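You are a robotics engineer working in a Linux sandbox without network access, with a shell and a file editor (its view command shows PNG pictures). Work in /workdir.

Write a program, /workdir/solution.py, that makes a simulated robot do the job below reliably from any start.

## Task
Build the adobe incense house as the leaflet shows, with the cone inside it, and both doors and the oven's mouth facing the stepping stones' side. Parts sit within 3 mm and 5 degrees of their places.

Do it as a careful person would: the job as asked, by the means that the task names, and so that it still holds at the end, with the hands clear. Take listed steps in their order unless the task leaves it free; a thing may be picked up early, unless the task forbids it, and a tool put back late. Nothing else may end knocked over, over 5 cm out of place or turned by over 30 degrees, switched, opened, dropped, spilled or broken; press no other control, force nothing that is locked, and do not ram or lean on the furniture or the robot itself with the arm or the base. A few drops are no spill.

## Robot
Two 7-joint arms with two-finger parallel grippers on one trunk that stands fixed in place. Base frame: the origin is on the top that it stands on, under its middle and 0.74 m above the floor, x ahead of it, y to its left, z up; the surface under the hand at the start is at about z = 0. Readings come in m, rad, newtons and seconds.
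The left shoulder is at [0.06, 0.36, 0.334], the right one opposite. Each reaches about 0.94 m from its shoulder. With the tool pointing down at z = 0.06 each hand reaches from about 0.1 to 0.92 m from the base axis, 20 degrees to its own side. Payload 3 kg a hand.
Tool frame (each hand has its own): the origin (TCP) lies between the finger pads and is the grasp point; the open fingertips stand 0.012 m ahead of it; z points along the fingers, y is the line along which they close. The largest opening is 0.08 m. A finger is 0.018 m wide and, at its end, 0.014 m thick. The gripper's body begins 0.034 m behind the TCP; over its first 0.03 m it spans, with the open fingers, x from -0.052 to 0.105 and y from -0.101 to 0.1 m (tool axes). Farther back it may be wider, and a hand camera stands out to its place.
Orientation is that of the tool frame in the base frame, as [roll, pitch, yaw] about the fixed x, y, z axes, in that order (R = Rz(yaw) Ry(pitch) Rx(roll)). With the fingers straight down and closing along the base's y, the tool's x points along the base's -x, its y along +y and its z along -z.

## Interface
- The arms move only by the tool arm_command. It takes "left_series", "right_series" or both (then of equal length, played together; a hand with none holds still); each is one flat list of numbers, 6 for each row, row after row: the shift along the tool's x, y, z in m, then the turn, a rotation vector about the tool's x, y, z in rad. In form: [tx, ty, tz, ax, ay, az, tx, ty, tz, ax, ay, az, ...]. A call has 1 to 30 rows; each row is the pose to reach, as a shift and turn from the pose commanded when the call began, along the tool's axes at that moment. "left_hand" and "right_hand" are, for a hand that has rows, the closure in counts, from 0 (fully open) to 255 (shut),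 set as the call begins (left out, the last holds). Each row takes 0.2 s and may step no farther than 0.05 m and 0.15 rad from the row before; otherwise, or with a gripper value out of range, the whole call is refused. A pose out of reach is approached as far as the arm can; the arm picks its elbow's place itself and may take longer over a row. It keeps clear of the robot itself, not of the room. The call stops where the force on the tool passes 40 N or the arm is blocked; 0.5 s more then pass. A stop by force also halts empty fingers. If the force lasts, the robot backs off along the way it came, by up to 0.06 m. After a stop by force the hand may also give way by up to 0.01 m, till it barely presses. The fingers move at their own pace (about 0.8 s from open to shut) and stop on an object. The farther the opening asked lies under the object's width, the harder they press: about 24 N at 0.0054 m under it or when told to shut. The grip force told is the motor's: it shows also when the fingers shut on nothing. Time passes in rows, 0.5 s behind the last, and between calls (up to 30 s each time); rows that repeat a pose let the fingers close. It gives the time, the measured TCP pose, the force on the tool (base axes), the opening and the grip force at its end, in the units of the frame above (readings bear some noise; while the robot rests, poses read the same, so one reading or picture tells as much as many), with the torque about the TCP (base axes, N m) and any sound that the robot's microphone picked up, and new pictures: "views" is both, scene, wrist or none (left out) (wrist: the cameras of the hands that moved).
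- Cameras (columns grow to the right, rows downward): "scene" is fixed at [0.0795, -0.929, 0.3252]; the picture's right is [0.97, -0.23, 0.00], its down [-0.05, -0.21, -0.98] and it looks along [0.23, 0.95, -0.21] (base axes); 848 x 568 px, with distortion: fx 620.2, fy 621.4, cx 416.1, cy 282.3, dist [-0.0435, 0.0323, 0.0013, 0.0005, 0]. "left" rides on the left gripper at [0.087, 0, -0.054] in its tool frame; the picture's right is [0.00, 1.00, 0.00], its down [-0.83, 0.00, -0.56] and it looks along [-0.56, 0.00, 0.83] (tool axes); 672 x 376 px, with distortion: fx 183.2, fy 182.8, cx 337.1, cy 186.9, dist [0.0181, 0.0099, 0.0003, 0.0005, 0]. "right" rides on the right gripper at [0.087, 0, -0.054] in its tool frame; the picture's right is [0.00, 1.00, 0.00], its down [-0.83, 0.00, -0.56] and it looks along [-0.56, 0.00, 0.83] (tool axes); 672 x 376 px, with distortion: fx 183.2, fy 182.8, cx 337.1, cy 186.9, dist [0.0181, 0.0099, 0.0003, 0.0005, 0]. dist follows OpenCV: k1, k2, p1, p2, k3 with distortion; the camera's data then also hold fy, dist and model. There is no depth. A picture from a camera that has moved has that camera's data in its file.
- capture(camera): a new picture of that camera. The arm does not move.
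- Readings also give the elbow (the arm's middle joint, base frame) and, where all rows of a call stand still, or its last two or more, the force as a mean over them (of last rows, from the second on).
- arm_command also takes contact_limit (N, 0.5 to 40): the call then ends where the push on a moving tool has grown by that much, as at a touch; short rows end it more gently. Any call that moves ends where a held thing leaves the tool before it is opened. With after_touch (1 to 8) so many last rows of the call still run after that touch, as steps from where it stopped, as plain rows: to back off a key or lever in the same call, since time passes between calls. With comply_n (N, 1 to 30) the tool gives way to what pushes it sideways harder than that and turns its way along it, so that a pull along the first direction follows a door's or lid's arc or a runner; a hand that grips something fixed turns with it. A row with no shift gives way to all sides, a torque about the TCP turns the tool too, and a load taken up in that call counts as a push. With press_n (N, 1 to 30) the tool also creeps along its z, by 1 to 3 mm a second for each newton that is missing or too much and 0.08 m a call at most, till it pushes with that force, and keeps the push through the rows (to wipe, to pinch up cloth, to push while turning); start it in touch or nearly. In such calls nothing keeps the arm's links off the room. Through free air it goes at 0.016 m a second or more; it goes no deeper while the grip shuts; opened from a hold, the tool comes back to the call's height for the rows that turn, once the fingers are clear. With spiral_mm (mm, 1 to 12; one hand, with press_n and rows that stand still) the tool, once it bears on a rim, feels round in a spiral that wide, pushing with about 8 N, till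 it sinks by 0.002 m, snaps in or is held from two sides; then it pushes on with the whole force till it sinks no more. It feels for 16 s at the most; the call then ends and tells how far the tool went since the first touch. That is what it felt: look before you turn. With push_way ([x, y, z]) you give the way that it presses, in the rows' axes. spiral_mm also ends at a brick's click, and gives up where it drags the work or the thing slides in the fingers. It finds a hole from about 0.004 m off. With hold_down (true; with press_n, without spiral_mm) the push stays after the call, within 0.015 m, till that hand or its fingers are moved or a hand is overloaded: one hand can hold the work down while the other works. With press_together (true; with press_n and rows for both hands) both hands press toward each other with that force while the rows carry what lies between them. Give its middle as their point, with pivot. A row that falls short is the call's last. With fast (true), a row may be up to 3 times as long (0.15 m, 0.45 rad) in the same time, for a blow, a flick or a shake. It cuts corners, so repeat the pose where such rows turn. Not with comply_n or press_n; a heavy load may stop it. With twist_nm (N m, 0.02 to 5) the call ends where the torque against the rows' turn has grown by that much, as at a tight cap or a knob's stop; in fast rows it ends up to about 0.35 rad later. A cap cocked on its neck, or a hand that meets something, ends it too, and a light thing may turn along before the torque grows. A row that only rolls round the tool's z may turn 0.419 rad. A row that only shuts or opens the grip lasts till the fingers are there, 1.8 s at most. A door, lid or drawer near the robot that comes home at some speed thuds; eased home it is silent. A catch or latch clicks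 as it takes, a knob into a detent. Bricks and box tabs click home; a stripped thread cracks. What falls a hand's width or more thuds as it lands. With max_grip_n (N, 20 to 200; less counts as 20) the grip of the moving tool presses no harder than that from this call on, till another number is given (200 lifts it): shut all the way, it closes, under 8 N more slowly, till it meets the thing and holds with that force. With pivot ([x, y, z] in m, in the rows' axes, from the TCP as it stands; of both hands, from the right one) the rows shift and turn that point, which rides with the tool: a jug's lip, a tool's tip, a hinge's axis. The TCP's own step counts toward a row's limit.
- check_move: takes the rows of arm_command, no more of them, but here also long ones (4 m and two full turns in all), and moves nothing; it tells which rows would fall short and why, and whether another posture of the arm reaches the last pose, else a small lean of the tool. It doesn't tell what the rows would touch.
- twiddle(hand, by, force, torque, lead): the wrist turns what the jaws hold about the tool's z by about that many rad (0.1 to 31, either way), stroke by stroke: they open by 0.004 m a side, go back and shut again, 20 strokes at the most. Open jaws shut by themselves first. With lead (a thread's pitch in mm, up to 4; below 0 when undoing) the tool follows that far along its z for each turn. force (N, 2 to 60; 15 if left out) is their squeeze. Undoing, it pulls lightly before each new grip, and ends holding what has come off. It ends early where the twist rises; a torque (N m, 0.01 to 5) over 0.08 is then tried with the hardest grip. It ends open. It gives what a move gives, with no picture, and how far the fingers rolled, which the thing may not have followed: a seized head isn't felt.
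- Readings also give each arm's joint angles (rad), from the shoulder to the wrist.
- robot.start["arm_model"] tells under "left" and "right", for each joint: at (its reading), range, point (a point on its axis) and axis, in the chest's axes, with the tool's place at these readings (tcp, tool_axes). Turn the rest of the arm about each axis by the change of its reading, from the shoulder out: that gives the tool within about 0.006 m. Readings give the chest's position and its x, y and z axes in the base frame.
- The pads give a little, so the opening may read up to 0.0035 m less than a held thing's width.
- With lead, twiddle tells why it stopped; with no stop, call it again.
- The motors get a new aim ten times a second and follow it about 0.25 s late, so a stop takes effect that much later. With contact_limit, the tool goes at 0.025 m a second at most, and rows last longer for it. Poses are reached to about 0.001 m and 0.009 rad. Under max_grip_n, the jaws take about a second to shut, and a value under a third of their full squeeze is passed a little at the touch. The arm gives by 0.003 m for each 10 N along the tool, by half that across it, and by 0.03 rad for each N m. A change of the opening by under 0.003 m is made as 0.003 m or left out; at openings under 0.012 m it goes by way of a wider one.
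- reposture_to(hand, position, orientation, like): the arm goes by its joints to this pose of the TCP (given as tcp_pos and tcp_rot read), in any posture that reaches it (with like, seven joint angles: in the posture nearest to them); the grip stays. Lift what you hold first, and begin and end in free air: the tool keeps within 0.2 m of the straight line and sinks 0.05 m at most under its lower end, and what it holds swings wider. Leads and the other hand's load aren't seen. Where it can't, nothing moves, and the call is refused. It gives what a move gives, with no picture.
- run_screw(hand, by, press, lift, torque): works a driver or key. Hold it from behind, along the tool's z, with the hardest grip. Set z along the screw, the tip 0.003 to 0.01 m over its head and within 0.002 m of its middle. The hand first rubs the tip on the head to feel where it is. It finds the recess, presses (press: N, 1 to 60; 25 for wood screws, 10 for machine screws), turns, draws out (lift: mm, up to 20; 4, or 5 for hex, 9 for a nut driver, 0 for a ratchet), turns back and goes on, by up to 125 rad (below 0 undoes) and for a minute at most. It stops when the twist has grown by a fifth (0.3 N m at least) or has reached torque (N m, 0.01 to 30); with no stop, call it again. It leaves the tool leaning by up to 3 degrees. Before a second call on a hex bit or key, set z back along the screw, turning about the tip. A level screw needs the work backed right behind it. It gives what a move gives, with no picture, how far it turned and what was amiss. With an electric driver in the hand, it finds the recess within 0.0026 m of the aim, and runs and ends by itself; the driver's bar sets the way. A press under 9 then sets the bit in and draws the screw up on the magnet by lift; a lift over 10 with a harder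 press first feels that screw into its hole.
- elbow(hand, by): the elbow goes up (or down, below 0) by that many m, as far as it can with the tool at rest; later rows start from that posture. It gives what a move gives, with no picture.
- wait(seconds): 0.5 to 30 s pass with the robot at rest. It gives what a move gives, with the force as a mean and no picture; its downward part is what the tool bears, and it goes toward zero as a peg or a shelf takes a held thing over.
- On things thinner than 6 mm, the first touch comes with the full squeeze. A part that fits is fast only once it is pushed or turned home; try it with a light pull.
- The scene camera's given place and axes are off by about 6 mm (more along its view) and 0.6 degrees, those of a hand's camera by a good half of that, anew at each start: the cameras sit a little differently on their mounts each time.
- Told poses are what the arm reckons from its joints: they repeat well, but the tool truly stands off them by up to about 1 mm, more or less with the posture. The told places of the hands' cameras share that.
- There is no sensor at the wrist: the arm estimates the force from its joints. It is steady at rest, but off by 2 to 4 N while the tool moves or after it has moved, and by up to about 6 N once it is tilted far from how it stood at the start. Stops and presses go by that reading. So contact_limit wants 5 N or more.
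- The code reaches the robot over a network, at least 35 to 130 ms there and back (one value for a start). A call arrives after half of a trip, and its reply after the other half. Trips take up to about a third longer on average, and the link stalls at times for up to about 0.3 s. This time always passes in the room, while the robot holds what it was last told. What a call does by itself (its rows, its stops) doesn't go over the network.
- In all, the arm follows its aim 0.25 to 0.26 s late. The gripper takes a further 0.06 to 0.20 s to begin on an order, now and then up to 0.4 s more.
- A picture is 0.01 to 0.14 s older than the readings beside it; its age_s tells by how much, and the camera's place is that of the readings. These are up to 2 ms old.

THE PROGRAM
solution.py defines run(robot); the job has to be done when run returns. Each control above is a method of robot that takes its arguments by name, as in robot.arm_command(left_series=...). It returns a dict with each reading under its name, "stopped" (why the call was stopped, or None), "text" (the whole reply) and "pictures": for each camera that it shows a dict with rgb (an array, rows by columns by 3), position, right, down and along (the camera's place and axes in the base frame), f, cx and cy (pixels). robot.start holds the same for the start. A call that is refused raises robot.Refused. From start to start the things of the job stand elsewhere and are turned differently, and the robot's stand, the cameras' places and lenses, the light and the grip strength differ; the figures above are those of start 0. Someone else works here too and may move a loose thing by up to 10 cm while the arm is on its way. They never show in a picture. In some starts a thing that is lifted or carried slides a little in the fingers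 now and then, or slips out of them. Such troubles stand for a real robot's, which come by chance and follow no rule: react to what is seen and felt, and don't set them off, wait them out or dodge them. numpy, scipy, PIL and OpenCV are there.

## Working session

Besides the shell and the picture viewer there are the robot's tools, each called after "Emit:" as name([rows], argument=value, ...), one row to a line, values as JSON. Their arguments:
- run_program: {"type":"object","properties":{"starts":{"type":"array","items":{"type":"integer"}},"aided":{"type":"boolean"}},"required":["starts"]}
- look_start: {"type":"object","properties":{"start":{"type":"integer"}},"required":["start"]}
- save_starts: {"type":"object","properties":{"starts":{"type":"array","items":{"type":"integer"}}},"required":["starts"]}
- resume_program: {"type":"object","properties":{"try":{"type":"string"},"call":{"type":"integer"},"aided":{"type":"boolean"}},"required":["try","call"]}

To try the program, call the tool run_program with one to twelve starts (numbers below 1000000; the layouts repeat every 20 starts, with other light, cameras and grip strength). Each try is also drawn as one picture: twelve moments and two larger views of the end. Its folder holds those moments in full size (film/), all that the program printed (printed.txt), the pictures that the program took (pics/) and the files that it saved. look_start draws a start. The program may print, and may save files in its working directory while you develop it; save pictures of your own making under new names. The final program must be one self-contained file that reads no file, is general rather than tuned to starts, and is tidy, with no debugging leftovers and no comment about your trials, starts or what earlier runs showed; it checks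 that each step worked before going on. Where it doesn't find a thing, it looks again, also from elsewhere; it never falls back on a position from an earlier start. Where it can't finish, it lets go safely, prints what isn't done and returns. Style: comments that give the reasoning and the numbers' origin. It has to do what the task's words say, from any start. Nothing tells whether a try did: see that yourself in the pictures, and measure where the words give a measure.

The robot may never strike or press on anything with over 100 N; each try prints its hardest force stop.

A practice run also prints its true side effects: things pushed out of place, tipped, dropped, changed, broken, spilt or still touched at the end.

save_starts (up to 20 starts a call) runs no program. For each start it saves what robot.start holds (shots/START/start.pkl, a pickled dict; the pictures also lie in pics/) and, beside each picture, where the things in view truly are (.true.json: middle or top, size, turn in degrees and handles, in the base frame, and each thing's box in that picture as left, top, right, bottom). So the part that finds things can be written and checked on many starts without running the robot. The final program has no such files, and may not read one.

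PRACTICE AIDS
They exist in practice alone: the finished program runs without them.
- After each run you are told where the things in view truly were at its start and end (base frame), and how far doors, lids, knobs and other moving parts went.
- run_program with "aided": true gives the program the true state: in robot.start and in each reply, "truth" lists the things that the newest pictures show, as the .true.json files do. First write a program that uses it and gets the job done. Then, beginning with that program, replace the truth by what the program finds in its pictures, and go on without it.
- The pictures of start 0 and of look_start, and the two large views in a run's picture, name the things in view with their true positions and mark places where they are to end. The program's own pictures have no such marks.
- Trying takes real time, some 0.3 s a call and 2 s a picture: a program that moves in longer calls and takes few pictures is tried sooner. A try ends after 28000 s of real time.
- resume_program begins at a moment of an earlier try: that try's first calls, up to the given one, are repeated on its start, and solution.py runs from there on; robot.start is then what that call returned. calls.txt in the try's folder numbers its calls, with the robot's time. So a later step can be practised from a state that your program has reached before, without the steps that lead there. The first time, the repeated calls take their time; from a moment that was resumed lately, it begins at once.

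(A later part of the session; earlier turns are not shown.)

```bash
cd /workdir; cat src/a_head.py src/b_solids.py src/c_shapes.py
```

```text
import itertools

import cv2
import numpy as np
from scipy import fft, ndimage
from scipy.spatial import ConvexHull
from scipy.spatial.transform import Rotation

MM = 0.001
DEG = np.pi / 180
SIDE = {"left": 1, "right": -1}


# ----------------------------------------------------------------------------
# Poses (4 x 4 matrices, metres)
# ----------------------------------------------------------------------------

def pose(shift=(0, 0, 0), turn=(0, 0, 0)):
    matrix = np.eye(4)
    matrix[:3, :3] = Rotation.from_rotvec(np.array(turn, float)).as_matrix()
    matrix[:3, 3] = shift
    return matrix


def flat_pose(x, y, yaw=0.0, z=0.0):
    return pose((x, y, z), (0, 0, yaw))


def inverse(matrix):
    return np.linalg.inv(matrix)


def apply(matrix, points):
    return np.asarray(points) @ matrix[:3, :3].T + matrix[:3, 3]


def yaw_of(matrix):
    return np.arctan2(matrix[1, 0] - matrix[0, 1], matrix[0, 0] + matrix[1, 1])


def tilt_of(matrix):
    return np.arccos(np.clip(matrix[2, 2], -1, 1))


def wrap(angle, period=2 * np.pi):
    return (angle + period / 2) % period - period / 2


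def unit(vectors):
    return vectors / (np.linalg.norm(vectors, axis=-1, keepdims=True) + 1e-12)


# ----------------------------------------------------------------------------
# Solids. Every shape is a union of convex pieces, which makes outlines, sight
# lines and clearances simple plane tests.
# ----------------------------------------------------------------------------

class Piece:
    """The convex hull of some points (given in mm), in one colour."""

    def __init__(self, points, colour):
        self.points = np.asarray(points, float) * MM
        self.colour = colour
        hull = ConvexHull(self.points)
        self.faces = hull.equations
        self.planes = np.unique(hull.equations.round(6), axis=0)
        face, corner = np.nonzero(hull.neighbors > np.arange(len(hull.neighbors))[:, None])
        self.edge_faces = np.c_[face, hull.neighbors[face, corner]]
        self.edge_ends = np.c_[hull.simplices[face, (corner + 1) % 3],
                               hull.simplices[face, (corner + 2) % 3]]
        self.centre = self.points.mean(0)
        self.radius = np.linalg.norm(self.points - self.centre, axis=1).max()

    def hit(self, eye, rays):
        """Distance along each unit ray to the piece, inf for a miss."""
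        depth = np.full(len(rays), np.inf)
        to_centre = self.centre - eye
        near = to_centre @ to_centre - (rays @ to_centre) ** 2 < self.radius ** 2
        if near.any():
            slope = rays[near] @ self.planes[:, :3].T
            slope[slope == 0] = 1e-12
            reach = -(self.planes[:, :3] @ eye + self.planes[:, 3]) / slope
            enter = np.where(slope < 0, reach, 0).max(1)
            leave = np.where(slope > 0, reach, np.inf).min(1)
            depth[near] = np.where(enter < leave, enter, np.inf)
        return depth

    def outline(self, eye):
        """Edges between faces that look toward the eye and faces that look away."""
        lit = self.faces[:, :3] @ eye + self.faces[:, 3] > 0
        ends = self.edge_ends[lit[self.edge_faces[:, 0]] != lit[self.edge_faces[:, 1]]]
        start, end = self.points[ends[:, 0]], self.points[ends[:, 1]]
        outward = unit(np.cross(end - start, start - eye))
        return start, end, outward * np.sign((outward * (start - self.centre)).sum(1))[:, None]


class Mark:
    """The rim of a hole or a patch: a line (mm) on a surface of the given colour.

    Seen from outside, the hole or patch lies to the left of the line."""

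    def __init__(self, line, facing, colour):
        line = np.asarray(line, float) * MM
        self.start, self.end, self.colour = line[:-1], line[1:], colour
        self.facing = np.broadcast_to(facing, line.shape)[:-1]

    def outline(self, eye):
        # Under 12 degrees a rim is too foreshortened to be measured.
        seen = (unit(eye - self.start) * self.facing).sum(1) > 0.2
        start, end = self.start[seen], self.end[seen]
        return start, end, unit(np.cross(self.facing[seen], end - start))


def block(xs, ys, zs, colour, rounding=0.0):
    low, high = np.array([xs, ys, zs], float).T
    ball = unit(np.array([d for d in itertools.product((0, 1), repeat=3) if any(d)], float))
    points = []
    for signs in itertools.product((-1, 1), repeat=3):
        corner = (low + high) / 2 + np.array(signs) * ((high - low) / 2 - rounding)
        points.append(corner + ball * signs * rounding)
    return Piece(np.vstack(points), colour)


def circle(x, y, z, radius, sides=32):
    angles = np.linspace(0, 2 * np.pi, sides + 1)
    return np.c_[x + radius * np.cos(angles), y + radius * np.sin(angles), np.full(sides + 1, z)]


def rectangle(x, y, z, length, width):
    corners = [(-1, -1), (1, -1), (1, 1), (-1, 1), (-1, -1)]
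    return np.array([(x + a * length / 2, y + b * width / 2, z) for a, b in corners])


def turned(profile, colour, x=0.0, y=0.0, sides=32):
    """A body of revolution from (radius, height) pairs."""
    return Piece(np.vstack([circle(x, y, z, r, sides) for r, z in profile]), colour)


class Shape:
    def __init__(self, pieces, marks=()):
        self.pieces, self.marks = list(pieces), list(marks)
        self.points = np.vstack([piece.points for piece in self.pieces])
        self.low, self.high = self.points.min(0), self.points.max(0)
        self.centre = (self.low + self.high) / 2
        self.radius = np.linalg.norm(self.points - self.centre, axis=1).max()

    def contains(self, points):
        return np.any([(points @ piece.planes[:, :3].T + piece.planes[:, 3]).max(1) < 0 for piece in self.pieces], axis=0)


class Thing:
    """A shape at a pose in the base frame."""

    def __init__(self, name, shape, at):
        self.name, self.shape, self.at = name, shape, at

    @property
    def centre(self):
        return apply(self.at, self.shape.centre)

    def moved(self, at):
        return Thing(self.name, self.shape, at)


def cast(things, eye, rays):
    """For each ray the distance to the first thing, that thing's index and its colour there."""
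    depth = np.full(len(rays), np.inf)
    index = np.full(len(rays), -1)
    colour = np.full(len(rays), "", object)
    for number, thing in enumerate(things):
        to_centre = thing.centre - eye
        near = np.nonzero(to_centre @ to_centre - (rays @ to_centre) ** 2 < thing.shape.radius ** 2)[0]
        if not len(near):
            continue
        own_eye, own_rays = apply(inverse(thing.at), eye), rays[near] @ thing.at[:3, :3]
        for piece in thing.shape.pieces:
            reach = piece.hit(own_eye, own_rays)
            first = reach < depth[near]
            depth[near[first]], index[near[first]], colour[near[first]] = reach[first], number, piece.colour
    return depth, index, colour


# ----------------------------------------------------------------------------
# The kit. Sizes (mm) are measured on the parts. Each part's frame has its origin under
# its middle and its axes as they lie in the finished house: x along the plinth toward
# the oven's end, -y toward the stepping stones.
# ----------------------------------------------------------------------------

UP = (0, 0, 1)
HOUSE_AT, OVEN_AT, CACTUS_AT = (-36, 14), (66, -30), (68, 34)
STONES = [(-60.5, -37), (-52, -49), (-35, -55.7), (-17, -54.7), (1.5, -51.7), (19.5, -53.7)]
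BLOCK_AT, SPIGOT_AT = (-18, 0), (27, 4)


def rod(start, end, radius, colour):
    ball = np.vstack([circle(0, 0, radius * np.sin(a), radius * np.cos(a), 12) for a in np.linspace(-1.3, 1.3, 6)])
    return Piece(np.vstack([ball + start, ball + end]), colour)


def teal_panel(xs, zs, y):
    """A painted door or window, standing 1 mm out of a front face."""
    rim = [(xs[a], y - 1, zs[b]) for a, b in ((0, 0), (1, 0), (1, 1), (0, 1), (0, 0))]
    return block(xs, (y - 1, y + 1), zs, "teal"), Mark(rim, (0, -1, 0), "adobe")


def make_plinth():
    x, y = HOUSE_AT
    rims = [rectangle(x, y - 33, 14, 71.6, 11.6), rectangle(x, y + 33, 14, 51.6, 11.6),
            rectangle(x - 51, y, 14, 11.6, 31.6), rectangle(x + 51, y, 14, 11.6, 31.6),
            circle(x, y, 14, 16.8), circle(*OVEN_AT, 14, 21.8), circle(*CACTUS_AT, 14, 13.8)]
    stones = [turned([(6, 13), (6, 14.3)], "tile", *at, sides=12) for at in STONES]
    return Shape([block((-105, 105), (-68, 68), (0, 14), "sand", 2)] + stones,
                 [Mark(rim, UP, "sand") for rim in rims])


def make_long_wall(half_tab, panels=()):
    """A wall on a 6 mm tab, with three notches for the beams."""
    pieces = [block((-56, 56), (-5, 5), (6, 47), "adobe", 1.8), block((-half_tab, half_tab), (-5, 5), (0, 12), "adobe", 0.5)]
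    pieces += [block(xs, (-5, 5), (36, 66.7), "adobe", 1.8) for xs in ((-56, -31.8), (-20.5, -5.7), (5.7, 20.5), (31.8, 56))]
    return Shape(pieces + [piece for piece, _ in panels], [rim for _, rim in panels])


def make_room():
    panels = [teal_panel((-13.3, -2.5), (1.5, 20.5), -18), teal_panel((5, 13.7), (11.5, 19.7), -18)]
    return Shape([block((-21, 21), (-18, 18), (0, 32.5), "adobe", 1.7)] + [piece for piece, _ in panels],
                 [rim for _, rim in panels])


def make_oven():
    def radius(z):
        return 20.9 * np.sqrt(1 - (np.maximum(z - 17, 0) / 23.1) ** 2)

    heights = np.r_[0, 17 + 23.1 * np.sin(np.linspace(0, 1.5, 9))]
    arch = np.linspace(0, np.pi, 13)
    x, z = np.r_[7.3, 7.3 * np.cos(arch), -7.3], np.r_[10, 17.5 + 7.3 * np.sin(arch), 10]
    rim = np.c_[x, -np.sqrt(radius(z) ** 2 - x ** 2), z]
    # From above the lit sill shows through the foot of the mouth; only the top is always black.
    dark = Piece([(a, -radius(c) * depth, c) for a, c in ((-6, 18), (6, 18), (-3.5, 23.5), (3.5, 23.5))
                  for depth in (0.85, 1.005)], "soot")
    return Shape([turned(list(zip(radius(heights), heights)), "cream"), dark], [Mark(rim, unit(rim * (1, 1, 0)), "cream")])


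def make_cactus():
    pieces = [turned([(12.2, 0), (12.9, 1), (12.9, 20.4)], "tile"), rod((0, 0, 15), (0, 0, 62.3), 6.5, "green")]
    for x, elbow, top in ((12.8, 43.3, 55.4), (-12.8, 36.3, 48.2)):
        pieces += [rod((0, 0, elbow), (x, 0, elbow), 3.7, "green"), rod((x, 0, elbow), (x, 0, top), 3.7, "green")]
    return Shape(pieces)


SHAPES = {
    "plinth": make_plinth(),
    "holder": Shape([turned([(15.1, 0), (16.1, 1), (16.1, 14.8), (15.1, 15.8)], "blue")],
                    [Mark(circle(0, 0, 15.8, 8.4), UP, "blue")]),
    "cone": Shape([turned([(7.3, 0), (7.3, 17.3), (1.3, 32)], "char")]),
    "door wall": make_long_wall(35, [teal_panel((-33, -10.5), (8.5, 42), -5), teal_panel((14.5, 34), (20.5, 39.7), -5)]),
    "plain wall": make_long_wall(25),
    "short wall": Shape([block((-27, 27), (-5, 5), (6, 66.7), "adobe", 1.8), block((-15, 15), (-5, 5), (0, 12), "adobe", 0.5)]),
    "beam": Shape([block((-52, 52), (-5, 5), (0, 10), "timber", (1.2, 2.6, 2.6))]),
    "roof": Shape([block((-45, 45), (-27, 27), (0, 6.6), "tile", 1.8), block((-27, -9), (-9, 9), (3, 20.6), "tile", 1.2),
                   turned([(6, 3), (6, 14.7), (5, 15.7)], "tile", *SPIGOT_AT)],
                  [Mark(circle(*SPIGOT_AT, 15.7, 3), UP, "tile")]),
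    "room": make_room(),
    "chimney": Shape([turned([(9.8, 0), (10.5, 1), (11.1, 12.2), (9.7, 19.8)], "cream"),
                      turned([(9.7, 19.8), (10.2, 23), (10.7, 26)], "cream")], [Mark(circle(0, 0, 26, 6.8), UP, "cream")]),
    "oven": make_oven(),
    "cactus": make_cactus(),
    # What the walls and the beams dry on.
    "rack": Shape([block((-69.7, 69.7), (-64, 64), (0, 15.3), "sand", 0.8)]),
    "board": Shape([block((-42, 42), (-55, 55), (0, 6), "sand", 0.5)]
                   + [block((x - 5, x + 5), (-55, 55), (0, 14), "sand", 0.5) for x in (-30, 30)]),
    # The tall things near the kit: leaflets on their stands, and a neighbouring kit's steel tube.
    "leaflet": Shape([Piece([(x, y, z) for y in (-210, 210) for x, z in ((0, 0), (135, 265), (193, 0))], "cream")]),
    "barrel": Shape([turned([(25.5, 0), (25.5, 16), (18, 21)], "steel", sides=16),
                     turned([(18, 0), (18, 100)], "steel", sides=16),
                     turned([(14, 90), (14, 100.05)], "bore", sides=16)],
                    [Mark(circle(0, 0, 100, 14.5), UP, "steel")]),
}

# The hand in the tool frame: the data sheet's outline, divided up as the cameras show it.
FINGER = Shape([block((-9.3, 9.3), (0, 14.3), (-8, 12), "hand"),
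                Piece([(x, y, z) for x in (-10.5, 10.5) for y, z in ((6, -8), (15, -8), (27, -34), (14, -34))], "hand"),
                block((-10.5, 10.5), (0, 27), (-36, -27), "hand")])
PALM = Shape([block((-31, 31), (-101, 101), (-105, -34), "hand", 6)])
FITTINGS = Shape([block((-52, -25), (-22, 22), (-90, -42), "hand"), block((72, 110), (-16, 16), (-88, -48), "hand"),
                  block((25, 80), (-12, 12), (-110, -62), "hand"),
                  turned([(50, -105), (62, -130), (62, -300)], "hand", sides=12)])
# Three corners of a finger's dark pad, as the hand's own camera sees them.
PAD_CORNERS = np.array([(8.8, 9.3, 8.7), (8.8, 9.4, -5.4), (-8.8, 8.4, -6.25)])

SHOULDER = {hand: np.array([0.06, 0.36 * side]) for hand, side in SIDE.items()}
ARM_FOOT = Shape([turned([(74, 0), (70, 60), (58, 140)], "robot", sides=16), turned([(60, 0), (62, 400)], "robot", sides=16),
                  Piece([(x, y * s, z) for s in (-1, 1) for x, y, z in ((0, 74, 0), (-130, 95, 0), (-130, 50, 90), (0, 55, 110))], "robot")])
MAST = Thing("robot", Shape([Piece(np.vstack([circle(0, 0, 0, 36, 12), circle(-90, 0, 400, 36, 12)]), "robot")]), np.eye(4))
BODY = [MAST] + [Thing("robot", ARM_FOOT, flat_pose(*at)) for at in SHOULDER.values()]
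# The controller keeps a hand about 30 mm off the arms' feet and shoulders.
ARM_SPACE = Shape([turned([(92, 0), (92, 160)], "robot", sides=24), turned([(92, 160), (118, 260), (118, 400)], "robot", sides=16)])
KEEP_OUT = [MAST] + [Thing("robot", ARM_SPACE, flat_pose(*at)) for at in SHOULDER.values()]


def hand_things(tool, opening):
    """The palm and the two fingers."""
    return [Thing("hand", PALM, tool), Thing("hand", FINGER, tool @ flat_pose(0, opening / 2)),
            Thing("hand", FINGER, tool @ flat_pose(0, -opening / 2, np.pi))]


def make(kind, at):
    return Thing(kind, SHAPES[kind], at)
```

```bash
cd /workdir; cat src/d_view.py src/e_find.py
```

```text
# ----------------------------------------------------------------------------
# Pictures, and fitting shapes to their edges
# ----------------------------------------------------------------------------

TONE_AXES = np.array([[1, 0, -1], [-0.5, 1, -0.5], [1 / 3, 1 / 3, 1 / 3]], np.float32)
# The range of warmth, greenness and brightness that each material shows, in light and shade.
COLOURS = {
    "table": ((-0.15, 0.06), (-0.05, 0.05), (-0.9, 0.5)),
    "shaded table": ((-0.2, 0.2), (-0.06, 0.06), (-1.2, 0.5)),
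    "cream": ((0.055, 0.26), (-0.04, 0.06), (-0.8, 2.0)),
    "sand": ((0.24, 0.57), (0.012, 0.12), (-0.7, 1.2)),
    "adobe": ((0.54, 1.15), (0.005, 0.13), (-1.3, 0.5)),
    "tile": ((0.72, 1.45), (-0.17, -0.022), (-1.5, 0.3)),
    "timber": ((0.32, 1.0), (-0.06, 0.055), (-1.6, -0.2)),
    "char": ((0.1, 0.85), (-0.18, 0.03), (-3.5, -0.62)),
    "soot": ((-0.5, 1.0), (-0.4, 0.3), (-4.0, -1.0)),
    "bore": ((-0.1, 0.2), (-0.08, 0.1), (-3.5, -0.22)),
    "blue": ((-2.2, -0.4), (-0.25, 0.13), (-2.2, 0.4)),
    "teal": ((-2.0, -0.05), (0.14, 0.9), (-1.8, 0.3)),
    "green": ((-0.1, 0.55), (0.18, 1.2), (-1.8, 0.3)),
}


def membership(colour, tones):
    """How well tones fit a material: 1 well inside its ranges, a half on their borders."""
    share = 1.0
    for axis, (bounds, softness) in enumerate(zip(COLOURS[colour], (0.025, 0.025, 0.15))):
        for bound, sign in zip(bounds, (1, -1)):
            share = share * np.clip(0.5 + sign * (tones[..., axis] - bound) / (softness + 0.15 * abs(bound)), 0, 1)
    return share


def tool_pose(reply, hand):
    return pose(reply[hand + "_tcp_pos"], Rotation.from_euler("xyz", reply[hand + "_tcp_rot"]).as_rotvec())


class Mount:
    """Where a hand camera sits on its tool: as told at the start, and a correction to that.

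    Camera poses are reckoned from the tool's reading, so that what is seen and what is
    commanded share one and the same error of the arm."""

    def __init__(self, start, hand):
        picture = start["pictures"][hand]
        axes = np.c_[picture["right"], picture["down"], picture["along"]]
        self.told = inverse(tool_pose(start, hand)) @ pose(picture["position"], Rotation.from_matrix(axes).as_rotvec())
        self.error = np.eye(4)


class View:
    def __init__(self, reply, hand, mount):
        picture = reply["pictures"][hand]
        self.hand, self.mount = hand, mount
        self.rgb = picture["rgb"]
        self.focal = np.array([picture["f"], picture.get("fy", picture["f"])])
        self.middle = np.array([picture["cx"], picture["cy"]])
        self.distortion = np.array(picture.get("dist", np.zeros(5)), float)
        self.tool = tool_pose(reply, hand)
        self.opening = reply[hand + "_grip_width"]
        self.tones = self.measure_tones()

    def measure_tones(self):
        """Warmth, greenness and brightness of each pixel, as logarithms against the table's grey.

        This takes out the camera's colour cast and exposure. The table is the coolest
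        large surface in the room."""
        smooth = cv2.GaussianBlur(self.rgb.astype(np.float32), (0, 0), 0.8)
        pixels = np.mgrid[4:smooth.shape[1]:8, 4:smooth.shape[0]:8].reshape(2, -1).T
        rays = self.rays(pixels)
        spots = self.eye + rays * (self.eye[2] / np.maximum(-rays[:, 2:], 1e-3))
        chosen = (spots[:, 0] > -0.1) & (spots[:, 0] < 0.7) & (np.abs(spots[:, 1]) < 0.6)
        chosen &= cast(BODY + hand_things(self.tool, self.opening), self.eye, rays)[1] < 0
        colours = smooth[pixels[:, 1], pixels[:, 0]][chosen if chosen.sum() > 50 else slice(None)] + 1
        warmth = np.log(colours[:, 0] / colours[:, 2])
        grey = np.median(colours[warmth > -0.5] if (warmth > -0.5).any() else colours, axis=0)
        centre = np.percentile(np.maximum(warmth, -0.3), 12)
        for _ in range(3):
            near = np.abs(warmth - centre) < 0.035
            if near.any():
                centre, grey = np.median(warmth[near]), np.median(colours[near], axis=0)
        self.grey = grey
        return np.log(smooth / grey + 0.05).astype(np.float32) @ TONE_AXES.T

    @property
    def camera(self):
        return self.tool @ self.mount.told @ self.mount.error

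    @property
    def eye(self):
        return self.camera[:3, 3]

    def project(self, points):
        """Pixels of base-frame points; far outside the picture for those behind the camera."""
        local = apply(inverse(self.camera), points)
        flat = np.clip(local[..., :2] / np.maximum(local[..., 2:], 1e-4), -4, 4)
        flat[local[..., 2] < 0.005] = 4
        x, y = flat[..., 0], flat[..., 1]
        k1, k2, p1, p2, k3 = self.distortion
        r2 = np.minimum(x * x + y * y, 5.0)
        radial = 1 + r2 * (k1 + r2 * (k2 + r2 * k3))
        bent = np.stack([x * radial + 2 * p1 * x * y + p2 * (r2 + 2 * x * x),
                         y * radial + p1 * (r2 + 2 * y * y) + 2 * p2 * x * y], -1)
        return bent * self.focal + self.middle

    def rays(self, pixels):
        flat = (np.asarray(pixels, float).reshape(-1, 1, 2) - self.middle) / self.focal
        flat = cv2.undistortPoints(flat, np.eye(3), self.distortion).reshape(-1, 2)
        return unit(np.c_[flat, np.ones(len(flat))]) @ self.camera[:3, :3].T

    def inside(self, pixels, margin=0):
        size = np.array(self.rgb.shape[1::-1])
        return ((pixels >= margin) & (pixels <= size - 1 - margin)).all(-1)


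def sample(image, pixels):
    """Bilinear values of an image at an array of pixels, zero outside it."""
    flat = pixels.reshape(-1, 2).astype(np.float32)
    count = len(flat)
    flat = np.resize(flat, (count // 1024 + 1, 1024, 2))
    values = cv2.remap(image, flat, None, cv2.INTER_LINEAR).reshape(-1, *image.shape[2:])
    return values[:count].reshape(pixels.shape[:-1] + image.shape[2:])


def visible_outline(view, thing, others, spacing=3.0):
    """Points about `spacing` pixels apart on those edges of a thing that the view shows.

    Gives the points, a direction along the edge and one away from the material (all in the
    thing's frame) and the material's colour."""
    eye = apply(inverse(thing.at), view.eye)
    pixel = 1 / view.focal[0]
    found = []
    for number, item in enumerate(thing.shape.pieces + thing.shape.marks):
        start, end, outward = item.outline(eye)
        if not len(start):
            continue
        middle = (start + end) / 2 - eye
        length = np.linalg.norm(np.cross(end - start, unit(middle)), axis=1) / np.linalg.norm(middle, axis=1)
        total = np.r_[0, np.cumsum(length / pixel)]
        stations = np.arange(spacing / 2, total[-1], spacing)
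        edge = np.searchsorted(total, stations) - 1
        share = (stations - total[edge]) / (total[edge + 1] - total[edge])
        found.append((start[edge] + share[:, None] * (end - start)[edge], unit(end - start)[edge], outward[edge],
                      np.full(len(edge), item.colour, object), np.full(len(edge), isinstance(item, Mark)),
                      np.full(len(edge), number)))
    if not found:
        return [np.zeros((0, 3))] * 3 + [np.zeros(0, object), np.zeros(0, bool), np.zeros(0, int)]
    found = [np.concatenate(column) for column in zip(*found)]
    found = [column[view.inside(view.project(apply(thing.at, found[0])), 4)] for column in found]
    points, _, outward, _, is_mark, _ = found
    distance = np.linalg.norm(points - eye, axis=1)
    scene = [thing] + others + BODY + hand_things(view.tool, view.opening)
    keep = np.ones(len(points), bool)
    for offset in (-2.0, 1.0, 3.0):
        rays = unit(apply(thing.at, points + outward * (offset * pixel * distance)[:, None]) - view.eye)
        depth, index, _ = cast(scene, view.eye, rays)
        if offset < 0:
            keep &= (index == 0) & (~is_mark | (depth > distance - 5 * MM))
        else:
            # Beside an outline there has to be background, not more of the same thing.
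            keep &= np.where(index == 0, is_mark | (depth > distance + 15 * MM), depth > distance - 2 * MM)
    return [column[keep] for column in found]


# Brightness, and two colour differences that count 2.5 times as much: shadows change
# brightness alone, the edge of a part nearly always changes colour too.
EDGE_AXES = np.array([[1 / 3, 1 / 3, 1 / 3], [1.25, -1.25, 0], [0.625, 0.625, -1.25]], np.float32)


def measure_edges(view, thing, outline, reach):
    """Look across each outline point, `reach` pixels either way, for the likeliest edge."""
    points, along, outward, colours, is_mark, _ = outline
    pixels = view.project(apply(thing.at, points))
    tangent = unit(view.project(apply(thing.at, points + along * 1e-4)) - pixels)
    normal = tangent[:, ::-1] * (1, -1)
    normal *= np.sign((normal * (view.project(apply(thing.at, points + outward * 1e-4)) - pixels)).sum(1))[:, None]
    steps = np.arange(-reach - 3, reach + 3.1, 0.5)
    line = pixels[:, None] + normal[:, None] * steps[:, None]
    image = view.rgb.astype(np.float32)
    profile = sum(sample(image, line + tangent[:, None] * side) for side in (-1, 0, 1)) / 3
    change = (profile[:, 4:] - profile[:, :-4]) @ EDGE_AXES.T
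    steps, line = steps[2:-2], line[:, 2:-2]
    slope = np.linalg.norm(change, axis=2)
    strength = slope / (ndimage.uniform_filter1d(profile.mean(2), 9, axis=1)[:, 2:-2] + 30)
    score = np.minimum(strength, 0.25) * np.exp(-0.5 * (steps / reach) ** 2)
    score *= view.inside(line, 2) & (strength > 0.04) & (np.abs(steps) <= reach)
    score *= (slope >= np.roll(slope, 1, 1)) & (slope > np.roll(slope, -1, 1))
    score[is_mark] *= change[is_mark, :, 0] + 0.3 * change[is_mark, :, 1] < 0
    for colour in set(colours) & set(COLOURS):
        own = colours == colour
        score[own] *= 0.25 + membership(colour, sample(view.tones, line[own] - 2 * normal[own, None]))
    score[colours == "pad"] *= change[colours == "pad", :, 0] > 12
    best = np.clip(score.argmax(1), 1, len(steps) - 2)
    rows = np.arange(len(best))
    before, peak, after = (slope[rows, best + k] for k in (-1, 0, 1))
    offset = steps[best] + 0.25 * (after - before) / np.maximum(2 * peak - before - after, 1e-6)
    weight = np.minimum(strength[rows, best] / 0.15, 1) * (score[rows, best] > 0)
    return normal, pixels + normal * np.where(weight > 0, offset, 0)[:, None], weight


class Freedom:
    """Things that may move together, about the axes of a frame, by about the given spreads."""

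    def __init__(self, things, frame, shifts, turns):
        self.things, self.frame = list(things), frame.copy()
        self.spread = np.r_[shifts, turns].astype(float) + 1e-7
        self.total = np.zeros(6)

    def move(self, step):
        change = self.frame @ pose(step[:3], step[3:]) @ inverse(self.frame)
        self.frame = change @ self.frame
        for thing in self.things:
            thing.at = change @ thing.at
        self.total += step


def pad_outline(view):
    """Points on the four clean edges of each dark finger pad, in the tool frame."""
    tip, heel, far_heel = PAD_CORNERS * MM + (0, view.opening / 2, 0)
    inward = np.array([0, -6 * MM, 0])
    edges = [(tip + inward, tip, (0, 0, 1)), (tip, heel, (0, 1, 0)),
             (heel, far_heel, (0, 1, 0)), (far_heel, far_heel + inward, (0, 0, -1))]
    columns = [], [], []
    for (start, end, outward), side in itertools.product(np.array(edges), (1, -1)):
        for share in np.linspace(0.2, 0.8, 8):
            for column, value in zip(columns, (start + share * (end - start), unit(end - start), outward)):
                column.append(value * (1, side, 1))
    count = len(columns[0])
    return [np.array(column) for column in columns] + [np.full(count, "pad", object), np.zeros(count, bool), np.zeros(count, int)]


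def fit(views, freedoms, others=(), reaches=(8, 4, 2.5, 2), mount_spread=None):
    """Move the things till their outlines lie on the pictures' edges (robust Gauss-Newton).

    With mount_spread the camera's mount is solved for too, tied to the tool by the finger pads.
    Each freedom is left with `seen` (outline points in view), `support` (the share of them
    that lie on an edge) and `sigma` (how well each of its axes is fixed)."""
    things = [thing for freedom in freedoms for thing in freedom.things]
    calibrating = mount_spread is not None
    spread = np.concatenate([f.spread for f in freedoms] + [mount_spread] * calibrating)
    total = np.concatenate([f.total for f in freedoms] + [np.zeros(6)] * calibrating)
    for reach in reaches:
        batches = []
        for view in views:
            outlines = [(number, thing, visible_outline(view, thing, [t for t in things + list(others) if t is not thing]))
                        for number, freedom in enumerate(freedoms) for thing in freedom.things]
            if calibrating:
                outlines.append((None, Thing("pads", None, view.tool), pad_outline(view)))
            batches += [(view, number, thing, outline[0], *measure_edges(view, thing, outline, reach))
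                        for number, thing, outline in outlines if len(outline[0])]
        for softness in (1.0, 0.5, 0.3, 0.3):
            normal_matrix, pull = np.diag(spread ** -2.0), -total / spread ** 2
            tally = np.zeros((len(freedoms), 2))
            for view, number, thing, points, normal, target, weight in batches:
                world, camera = apply(thing.at, points), view.camera
                miss = ((target - view.project(world)) * normal).sum(1)
                local = apply(inverse(camera), world)
                scaled = normal * view.focal / local[:, 2:]
                gradient = np.c_[scaled, -(scaled * local[:, :2]).sum(1) / local[:, 2]]
                rows = np.zeros((len(points), len(spread) // 6, 6))
                if number is not None:
                    frame = freedoms[number].frame
                    own = gradient @ camera[:3, :3].T @ frame[:3, :3]
                    rows[:, number] = np.c_[own, np.cross(apply(inverse(frame), world), own)]
                    tally[number] += len(points), ((weight > 0) & (np.abs(miss) < 1.3)).sum()
                if calibrating:
                    rows[:, -1] = -np.c_[gradient, np.cross(local, gradient)]
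                rows = rows.reshape(len(points), -1)
                # Neighbouring points err together, so each counts as good to one pixel only.
                trust = weight / (1 + (miss / max(reach * softness, 0.6)) ** 2) ** 2
                # Blur and glare make a whole outline look up to 0.6 pixels fatter or thinner, which
                # must not be taken for a change of distance.
                lever, inertia = rows.T @ trust, trust.sum() + 0.6 ** -2
                normal_matrix += (rows.T * trust) @ rows - np.outer(lever, lever) / inertia
                pull += rows.T @ (trust * miss) - lever * (trust @ miss) / inertia
            step = np.linalg.solve(normal_matrix, pull)
            total += step
            for freedom, own_step in zip(freedoms, step.reshape(-1, 6)):
                freedom.move(own_step)
            if calibrating:
                views[0].mount.error = views[0].mount.error @ pose(step[-6:-3], step[-3:])
    sigmas = np.sqrt(np.diag(np.linalg.inv(normal_matrix))).reshape(-1, 6)
    for freedom, (seen, matched), sigma in zip(freedoms, tally, sigmas):
        freedom.seen, freedom.support, freedom.sigma = seen, matched / max(seen, 1), sigma




# ----------------------------------------------------------------------------
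# Finding things
# ----------------------------------------------------------------------------

# A patch is there if this share of it has its colour: the doors are thin teal frames.
PATCH_SHARE = {"teal": 0.04, "soot": 0.15}


class Overview:
    """A view redrawn without distortion, so that a level plane maps to it by a homography."""

    def __init__(self, view):
        self.view = view
        self.lens = np.array([[view.focal[0], 0, view.middle[0]], [0, view.focal[1], view.middle[1]], [0, 0, 1]])
        self.size = view.rgb.shape[1::-1]
        self.tones = cv2.undistort(view.tones, self.lens, view.distortion)
        self.filled = cv2.undistort(np.ones(view.rgb.shape[:2], np.float32), self.lens, view.distortion) > 0.99
        self.covers = {}

    def cover(self, things):
        """A picture of the height at which each sight line meets one of these things."""
        view, (width, height) = self.view, self.size
        pixels = np.mgrid[:height // 4, :width // 4][::-1].reshape(2, -1).T * 4 + 1.5
        rays = unit(np.c_[(pixels - view.middle) / view.focal, np.ones(len(pixels))]) @ view.camera[:3, :3].T
        depth = np.full(len(rays), np.inf)
        for thing in things + BODY + hand_things(view.tool, view.opening):
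            key = id(thing.shape), thing.at.tobytes()
            if key not in self.covers:
                self.covers[key] = cast([thing], view.eye, rays)[0].astype(np.float32)
            depth = np.minimum(depth, self.covers[key])
        heights = np.where(np.isfinite(depth), view.eye[2] + rays[:, 2] * np.minimum(depth, 9), -1)
        heights = ndimage.maximum_filter(np.where(rays[:, 2] < -0.1, heights, 1).reshape(height // 4, width // 4), 3)
        return np.where(self.filled, cv2.resize(heights, self.size, interpolation=cv2.INTER_NEAREST), 1).astype(np.float32)

    def level(self, image, xs, ys, z, outside):
        """What the image shows at the cells of a level grid."""
        grid = np.array([[xs[1] - xs[0], 0, xs[0]], [0, ys[1] - ys[0], ys[0]], [0, 0, z], [0, 0, 1]])
        homography = self.lens @ inverse(self.view.camera)[:3] @ grid
        return cv2.warpPerspective(image, homography, (len(xs), len(ys)), None,
                                   cv2.INTER_LINEAR | cv2.WARP_INVERSE_MAP, borderValue=outside)


def section(things, z, half, cell):
    """The colours of some things where a level plane cuts them, on a square grid of cells."""
    axis = np.arange(-half, half + 1) * cell
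    points = np.stack(np.broadcast_arrays(axis[None], axis[:, None], z), -1)
    colours = np.full(points.shape[:2], "", "U8")
    for thing in things:
        own = apply(inverse(thing.at), points)
        for piece in thing.shape.pieces:
            near = ((own >= piece.points.min(0)) & (own <= piece.points.max(0))).all(-1)
            near[near] = (own[near] @ piece.planes[:, :3].T + piece.planes[:, 3]).max(1) < 0
            colours[near] = piece.colour
    return colours


def propose(overviews, things, others, area, turns, count=3):
    """The likeliest places (score, pose) in an area (x0, x1, y0, y1) for a rigid group of things.

    A point inside a thing has its colour from every side; a point just beside it has
    another colour from at least one side. Level sections are scored that way at every
    place and turn."""
    points = np.vstack([apply(thing.at, thing.shape.points) for thing in things])
    radius = np.linalg.norm(points[:, :2], axis=1).max()
    cell = 3 * MM if radius < 80 * MM else 5 * MM
    half = int((radius + 10 * MM) / cell) + 1
    xs, ys = (np.arange(low - half * cell, high + half * cell, cell) for low, high in (area[:2], area[2:]))
    covers = [overview.cover(others) for overview in overviews]
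    size = [fft.next_fast_len(len(axis), True) for axis in (ys, xs)]
    maps, layers = {}, []
    for z in points[:, 2].min() + np.ptp(points[:, 2]) * np.array([0.18, 0.3, 0.65, 0.95]):
        weights = []
        for overview, cover in zip(overviews, covers):
            eye, along = overview.view.eye, overview.view.camera[:3, 2]
            dx, dy, dz = np.float32(xs - eye[0])[None], np.float32(ys - eye[1])[:, None], z - eye[2]
            clear = (overview.level(cover, xs, ys, z, 1) < z) & (dx * along[0] + dy * along[1] + dz * along[2] > 0.01)
            weights.append(clear * 0.3 ** 2 / np.maximum(dx ** 2 + dy ** 2 + dz ** 2, 0.15 ** 2))
        weights = np.float32(weights)
        # The section is cut three times finer than the grid, so that thin things keep their weight.
        colours = section(things, z, 3 * half + 1, cell / 3)
        for colour in sorted(set(np.unique(colours)) & set(COLOURS)):
            if colour not in maps:
                maps[colour] = [np.float32(membership(colour, overview.tones)) for overview in overviews]
            shares = np.array([overview.level(image, xs, ys, z, 0) for overview, image in zip(overviews, maps[colour])])
            inside = (shares * weights).sum(0) / (weights.sum(0) + 0.15 * np.sqrt(len(overviews)))
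            beside = np.where(weights.any(0), 1 - np.where(weights > 0, shares, 1).min(0), 0.7)
            away = ndimage.distance_transform_edt(colours != colour) * cell / 3
            masks = [cv2.blur(np.float32(mask), (3, 3)) for mask in (away == 0, (away > 2 * MM) & (away < 9 * MM))]
            share = (away == 0).sum() / np.isin(colours, list(COLOURS)).sum()
            layers.append((min(1, 0.15 + share), fft.rfft2(np.float32([inside, beside]), size), masks))
    best = np.zeros((len(ys) - 2 * half, len(xs) - 2 * half))
    best_turn = np.zeros_like(best)
    for turn in turns:
        matrix = cv2.getRotationMatrix2D((3 * half + 1.0,) * 2, -turn / DEG, 1)
        total = 0
        for weight, spectra, masks in layers:
            kernels = np.array([cv2.warpAffine(mask, matrix, mask.shape)[1::3, 1::3] for mask in masks])
            kernels /= kernels.sum((1, 2), keepdims=True) + 1e-6
            means = fft.irfft2(spectra * fft.rfft2(kernels, size).conj(), size)
            total = total + weight * np.log(means[:, :best.shape[0], :best.shape[1]].prod(0) + 0.1)
        total = np.exp(total / sum(layer[0] for layer in layers)) - 0.1
        best_turn[total > best] = turn
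        best = np.maximum(best, total)
    found = []
    for _ in range(count):
        row, column = np.unravel_index(best.argmax(), best.shape)
        found.append((best[row, column], flat_pose(xs[column + half], ys[row + half], best_turn[row, column])))
        cv2.circle(best, (int(column), int(row)), half, 0, -1)
    return found


def colour_match(views, things, others):
    """For each colour of the things: how many pixels should show it, and the share that do."""
    tally = {}
    for view in views:
        pixels = view.project(np.vstack([apply(thing.at, thing.shape.points) for thing in things]))
        low, high = np.maximum(pixels.min(0), 1), np.minimum(pixels.max(0), np.array(view.rgb.shape[1::-1]) - 2)
        if (high - low).min() < 2:
            continue
        step = max(1.0, np.sqrt(np.prod(high - low) / 2500))
        pixels = np.mgrid[low[0]:high[0]:step, low[1]:high[1]:step].reshape(2, -1).T
        _, index, colours = cast(things + others + BODY + hand_things(view.tool, view.opening), view.eye, view.rays(pixels))
        own = (index >= 0) & (index < len(things))
        for colour in set(colours[own]) & set(COLOURS):
            shares = membership(colour, sample(view.tones, pixels[own & (colours == colour)]))
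            tally[colour] = tally.get(colour, 0) + np.array([len(shares), shares.sum()]) * step ** 2
    return {colour: (area, matched / area) for colour, (area, matched) in tally.items()}


def nearest_views(views, things, others, count):
    """The views that show the most of the things' outlines."""
    centre = np.mean([thing.centre for thing in things], axis=0)
    views = [view for view in views if view.inside(view.project(centre), -60)]
    shown = [sum(len(visible_outline(view, thing, others, 6)[0]) for thing in things) for view in views]
    return [views[number] for number in np.argsort(shown)[::-1][:count] if shown[number] > 2]


def settle(views, things, others, slack=5 * MM, reaches=(6, 4, 2.5, 2)):
    """Fit a group that rests on something level; gives the share of its outline that is borne out."""
    freedom = Freedom(things, flat_pose(*things[0].centre[:2]), (slack, slack, 0.6 * MM), (0, 0, 8 * DEG))
    if views:
        fit(views, [freedom], others, reaches)
    return freedom.support if views and freedom.seen >= 12 else 0.0


def locate(overviews, things, others, area, turns, sketch=None, count=5):
    """The group at its best-supported place in the area, and that support.

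    The true place has at least 70 % of its outline on edges; look-alikes stay well under that."""
    views = [overview.view for overview in overviews]
    best = None, 0.0
    proposals = propose(overviews, sketch or things, others, area, turns, count)
    for score, at in proposals:
        if score < max(0.2, 0.65 * proposals[0][0]) or best[1] > 0.75:
            break
        trial = [thing.moved(at @ thing.at) for thing in things]
        support = settle(nearest_views(views, trial, others, 5), trial, others)
        if support > best[1]:
            best = trial, support
    return best


def heading_margin(views, thing, others, ways):
    """Turn the thing to the best of so many headings that look alike; gives the lead of that one.

    A door's teal or the mouth's black counts for a heading where it shows and against it where
    it is missing. Without such a patch the outline decides, point by point."""
    turns = np.arange(ways) * 2 * np.pi / ways
    patches = {piece.colour for piece in thing.shape.pieces} & set(PATCH_SHARE)
    scores = np.zeros(ways)
    for number, turn in enumerate(turns):
        trial = thing.moved(thing.at @ flat_pose(0, 0, turn))
        if patches:
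            scores[number] = sum(area * (share - PATCH_SHARE[colour])
                                 for colour, (area, share) in colour_match(views, [trial], others).items() if colour in patches)
            continue
        for view in views:
            outline = visible_outline(view, trial, others, 1.5)
            if len(outline[0]):
                scores[number] += (measure_edges(view, trial, outline, 1.5)[2] - 0.4) @ np.where(outline[4], 1, 0.4)
    best = scores.argmax()
    thing.at = thing.at @ flat_pose(0, 0, turns[best])
    return scores[best] - scores[np.abs(wrap(turns - turns[best])) > 45 * DEG].max()
```

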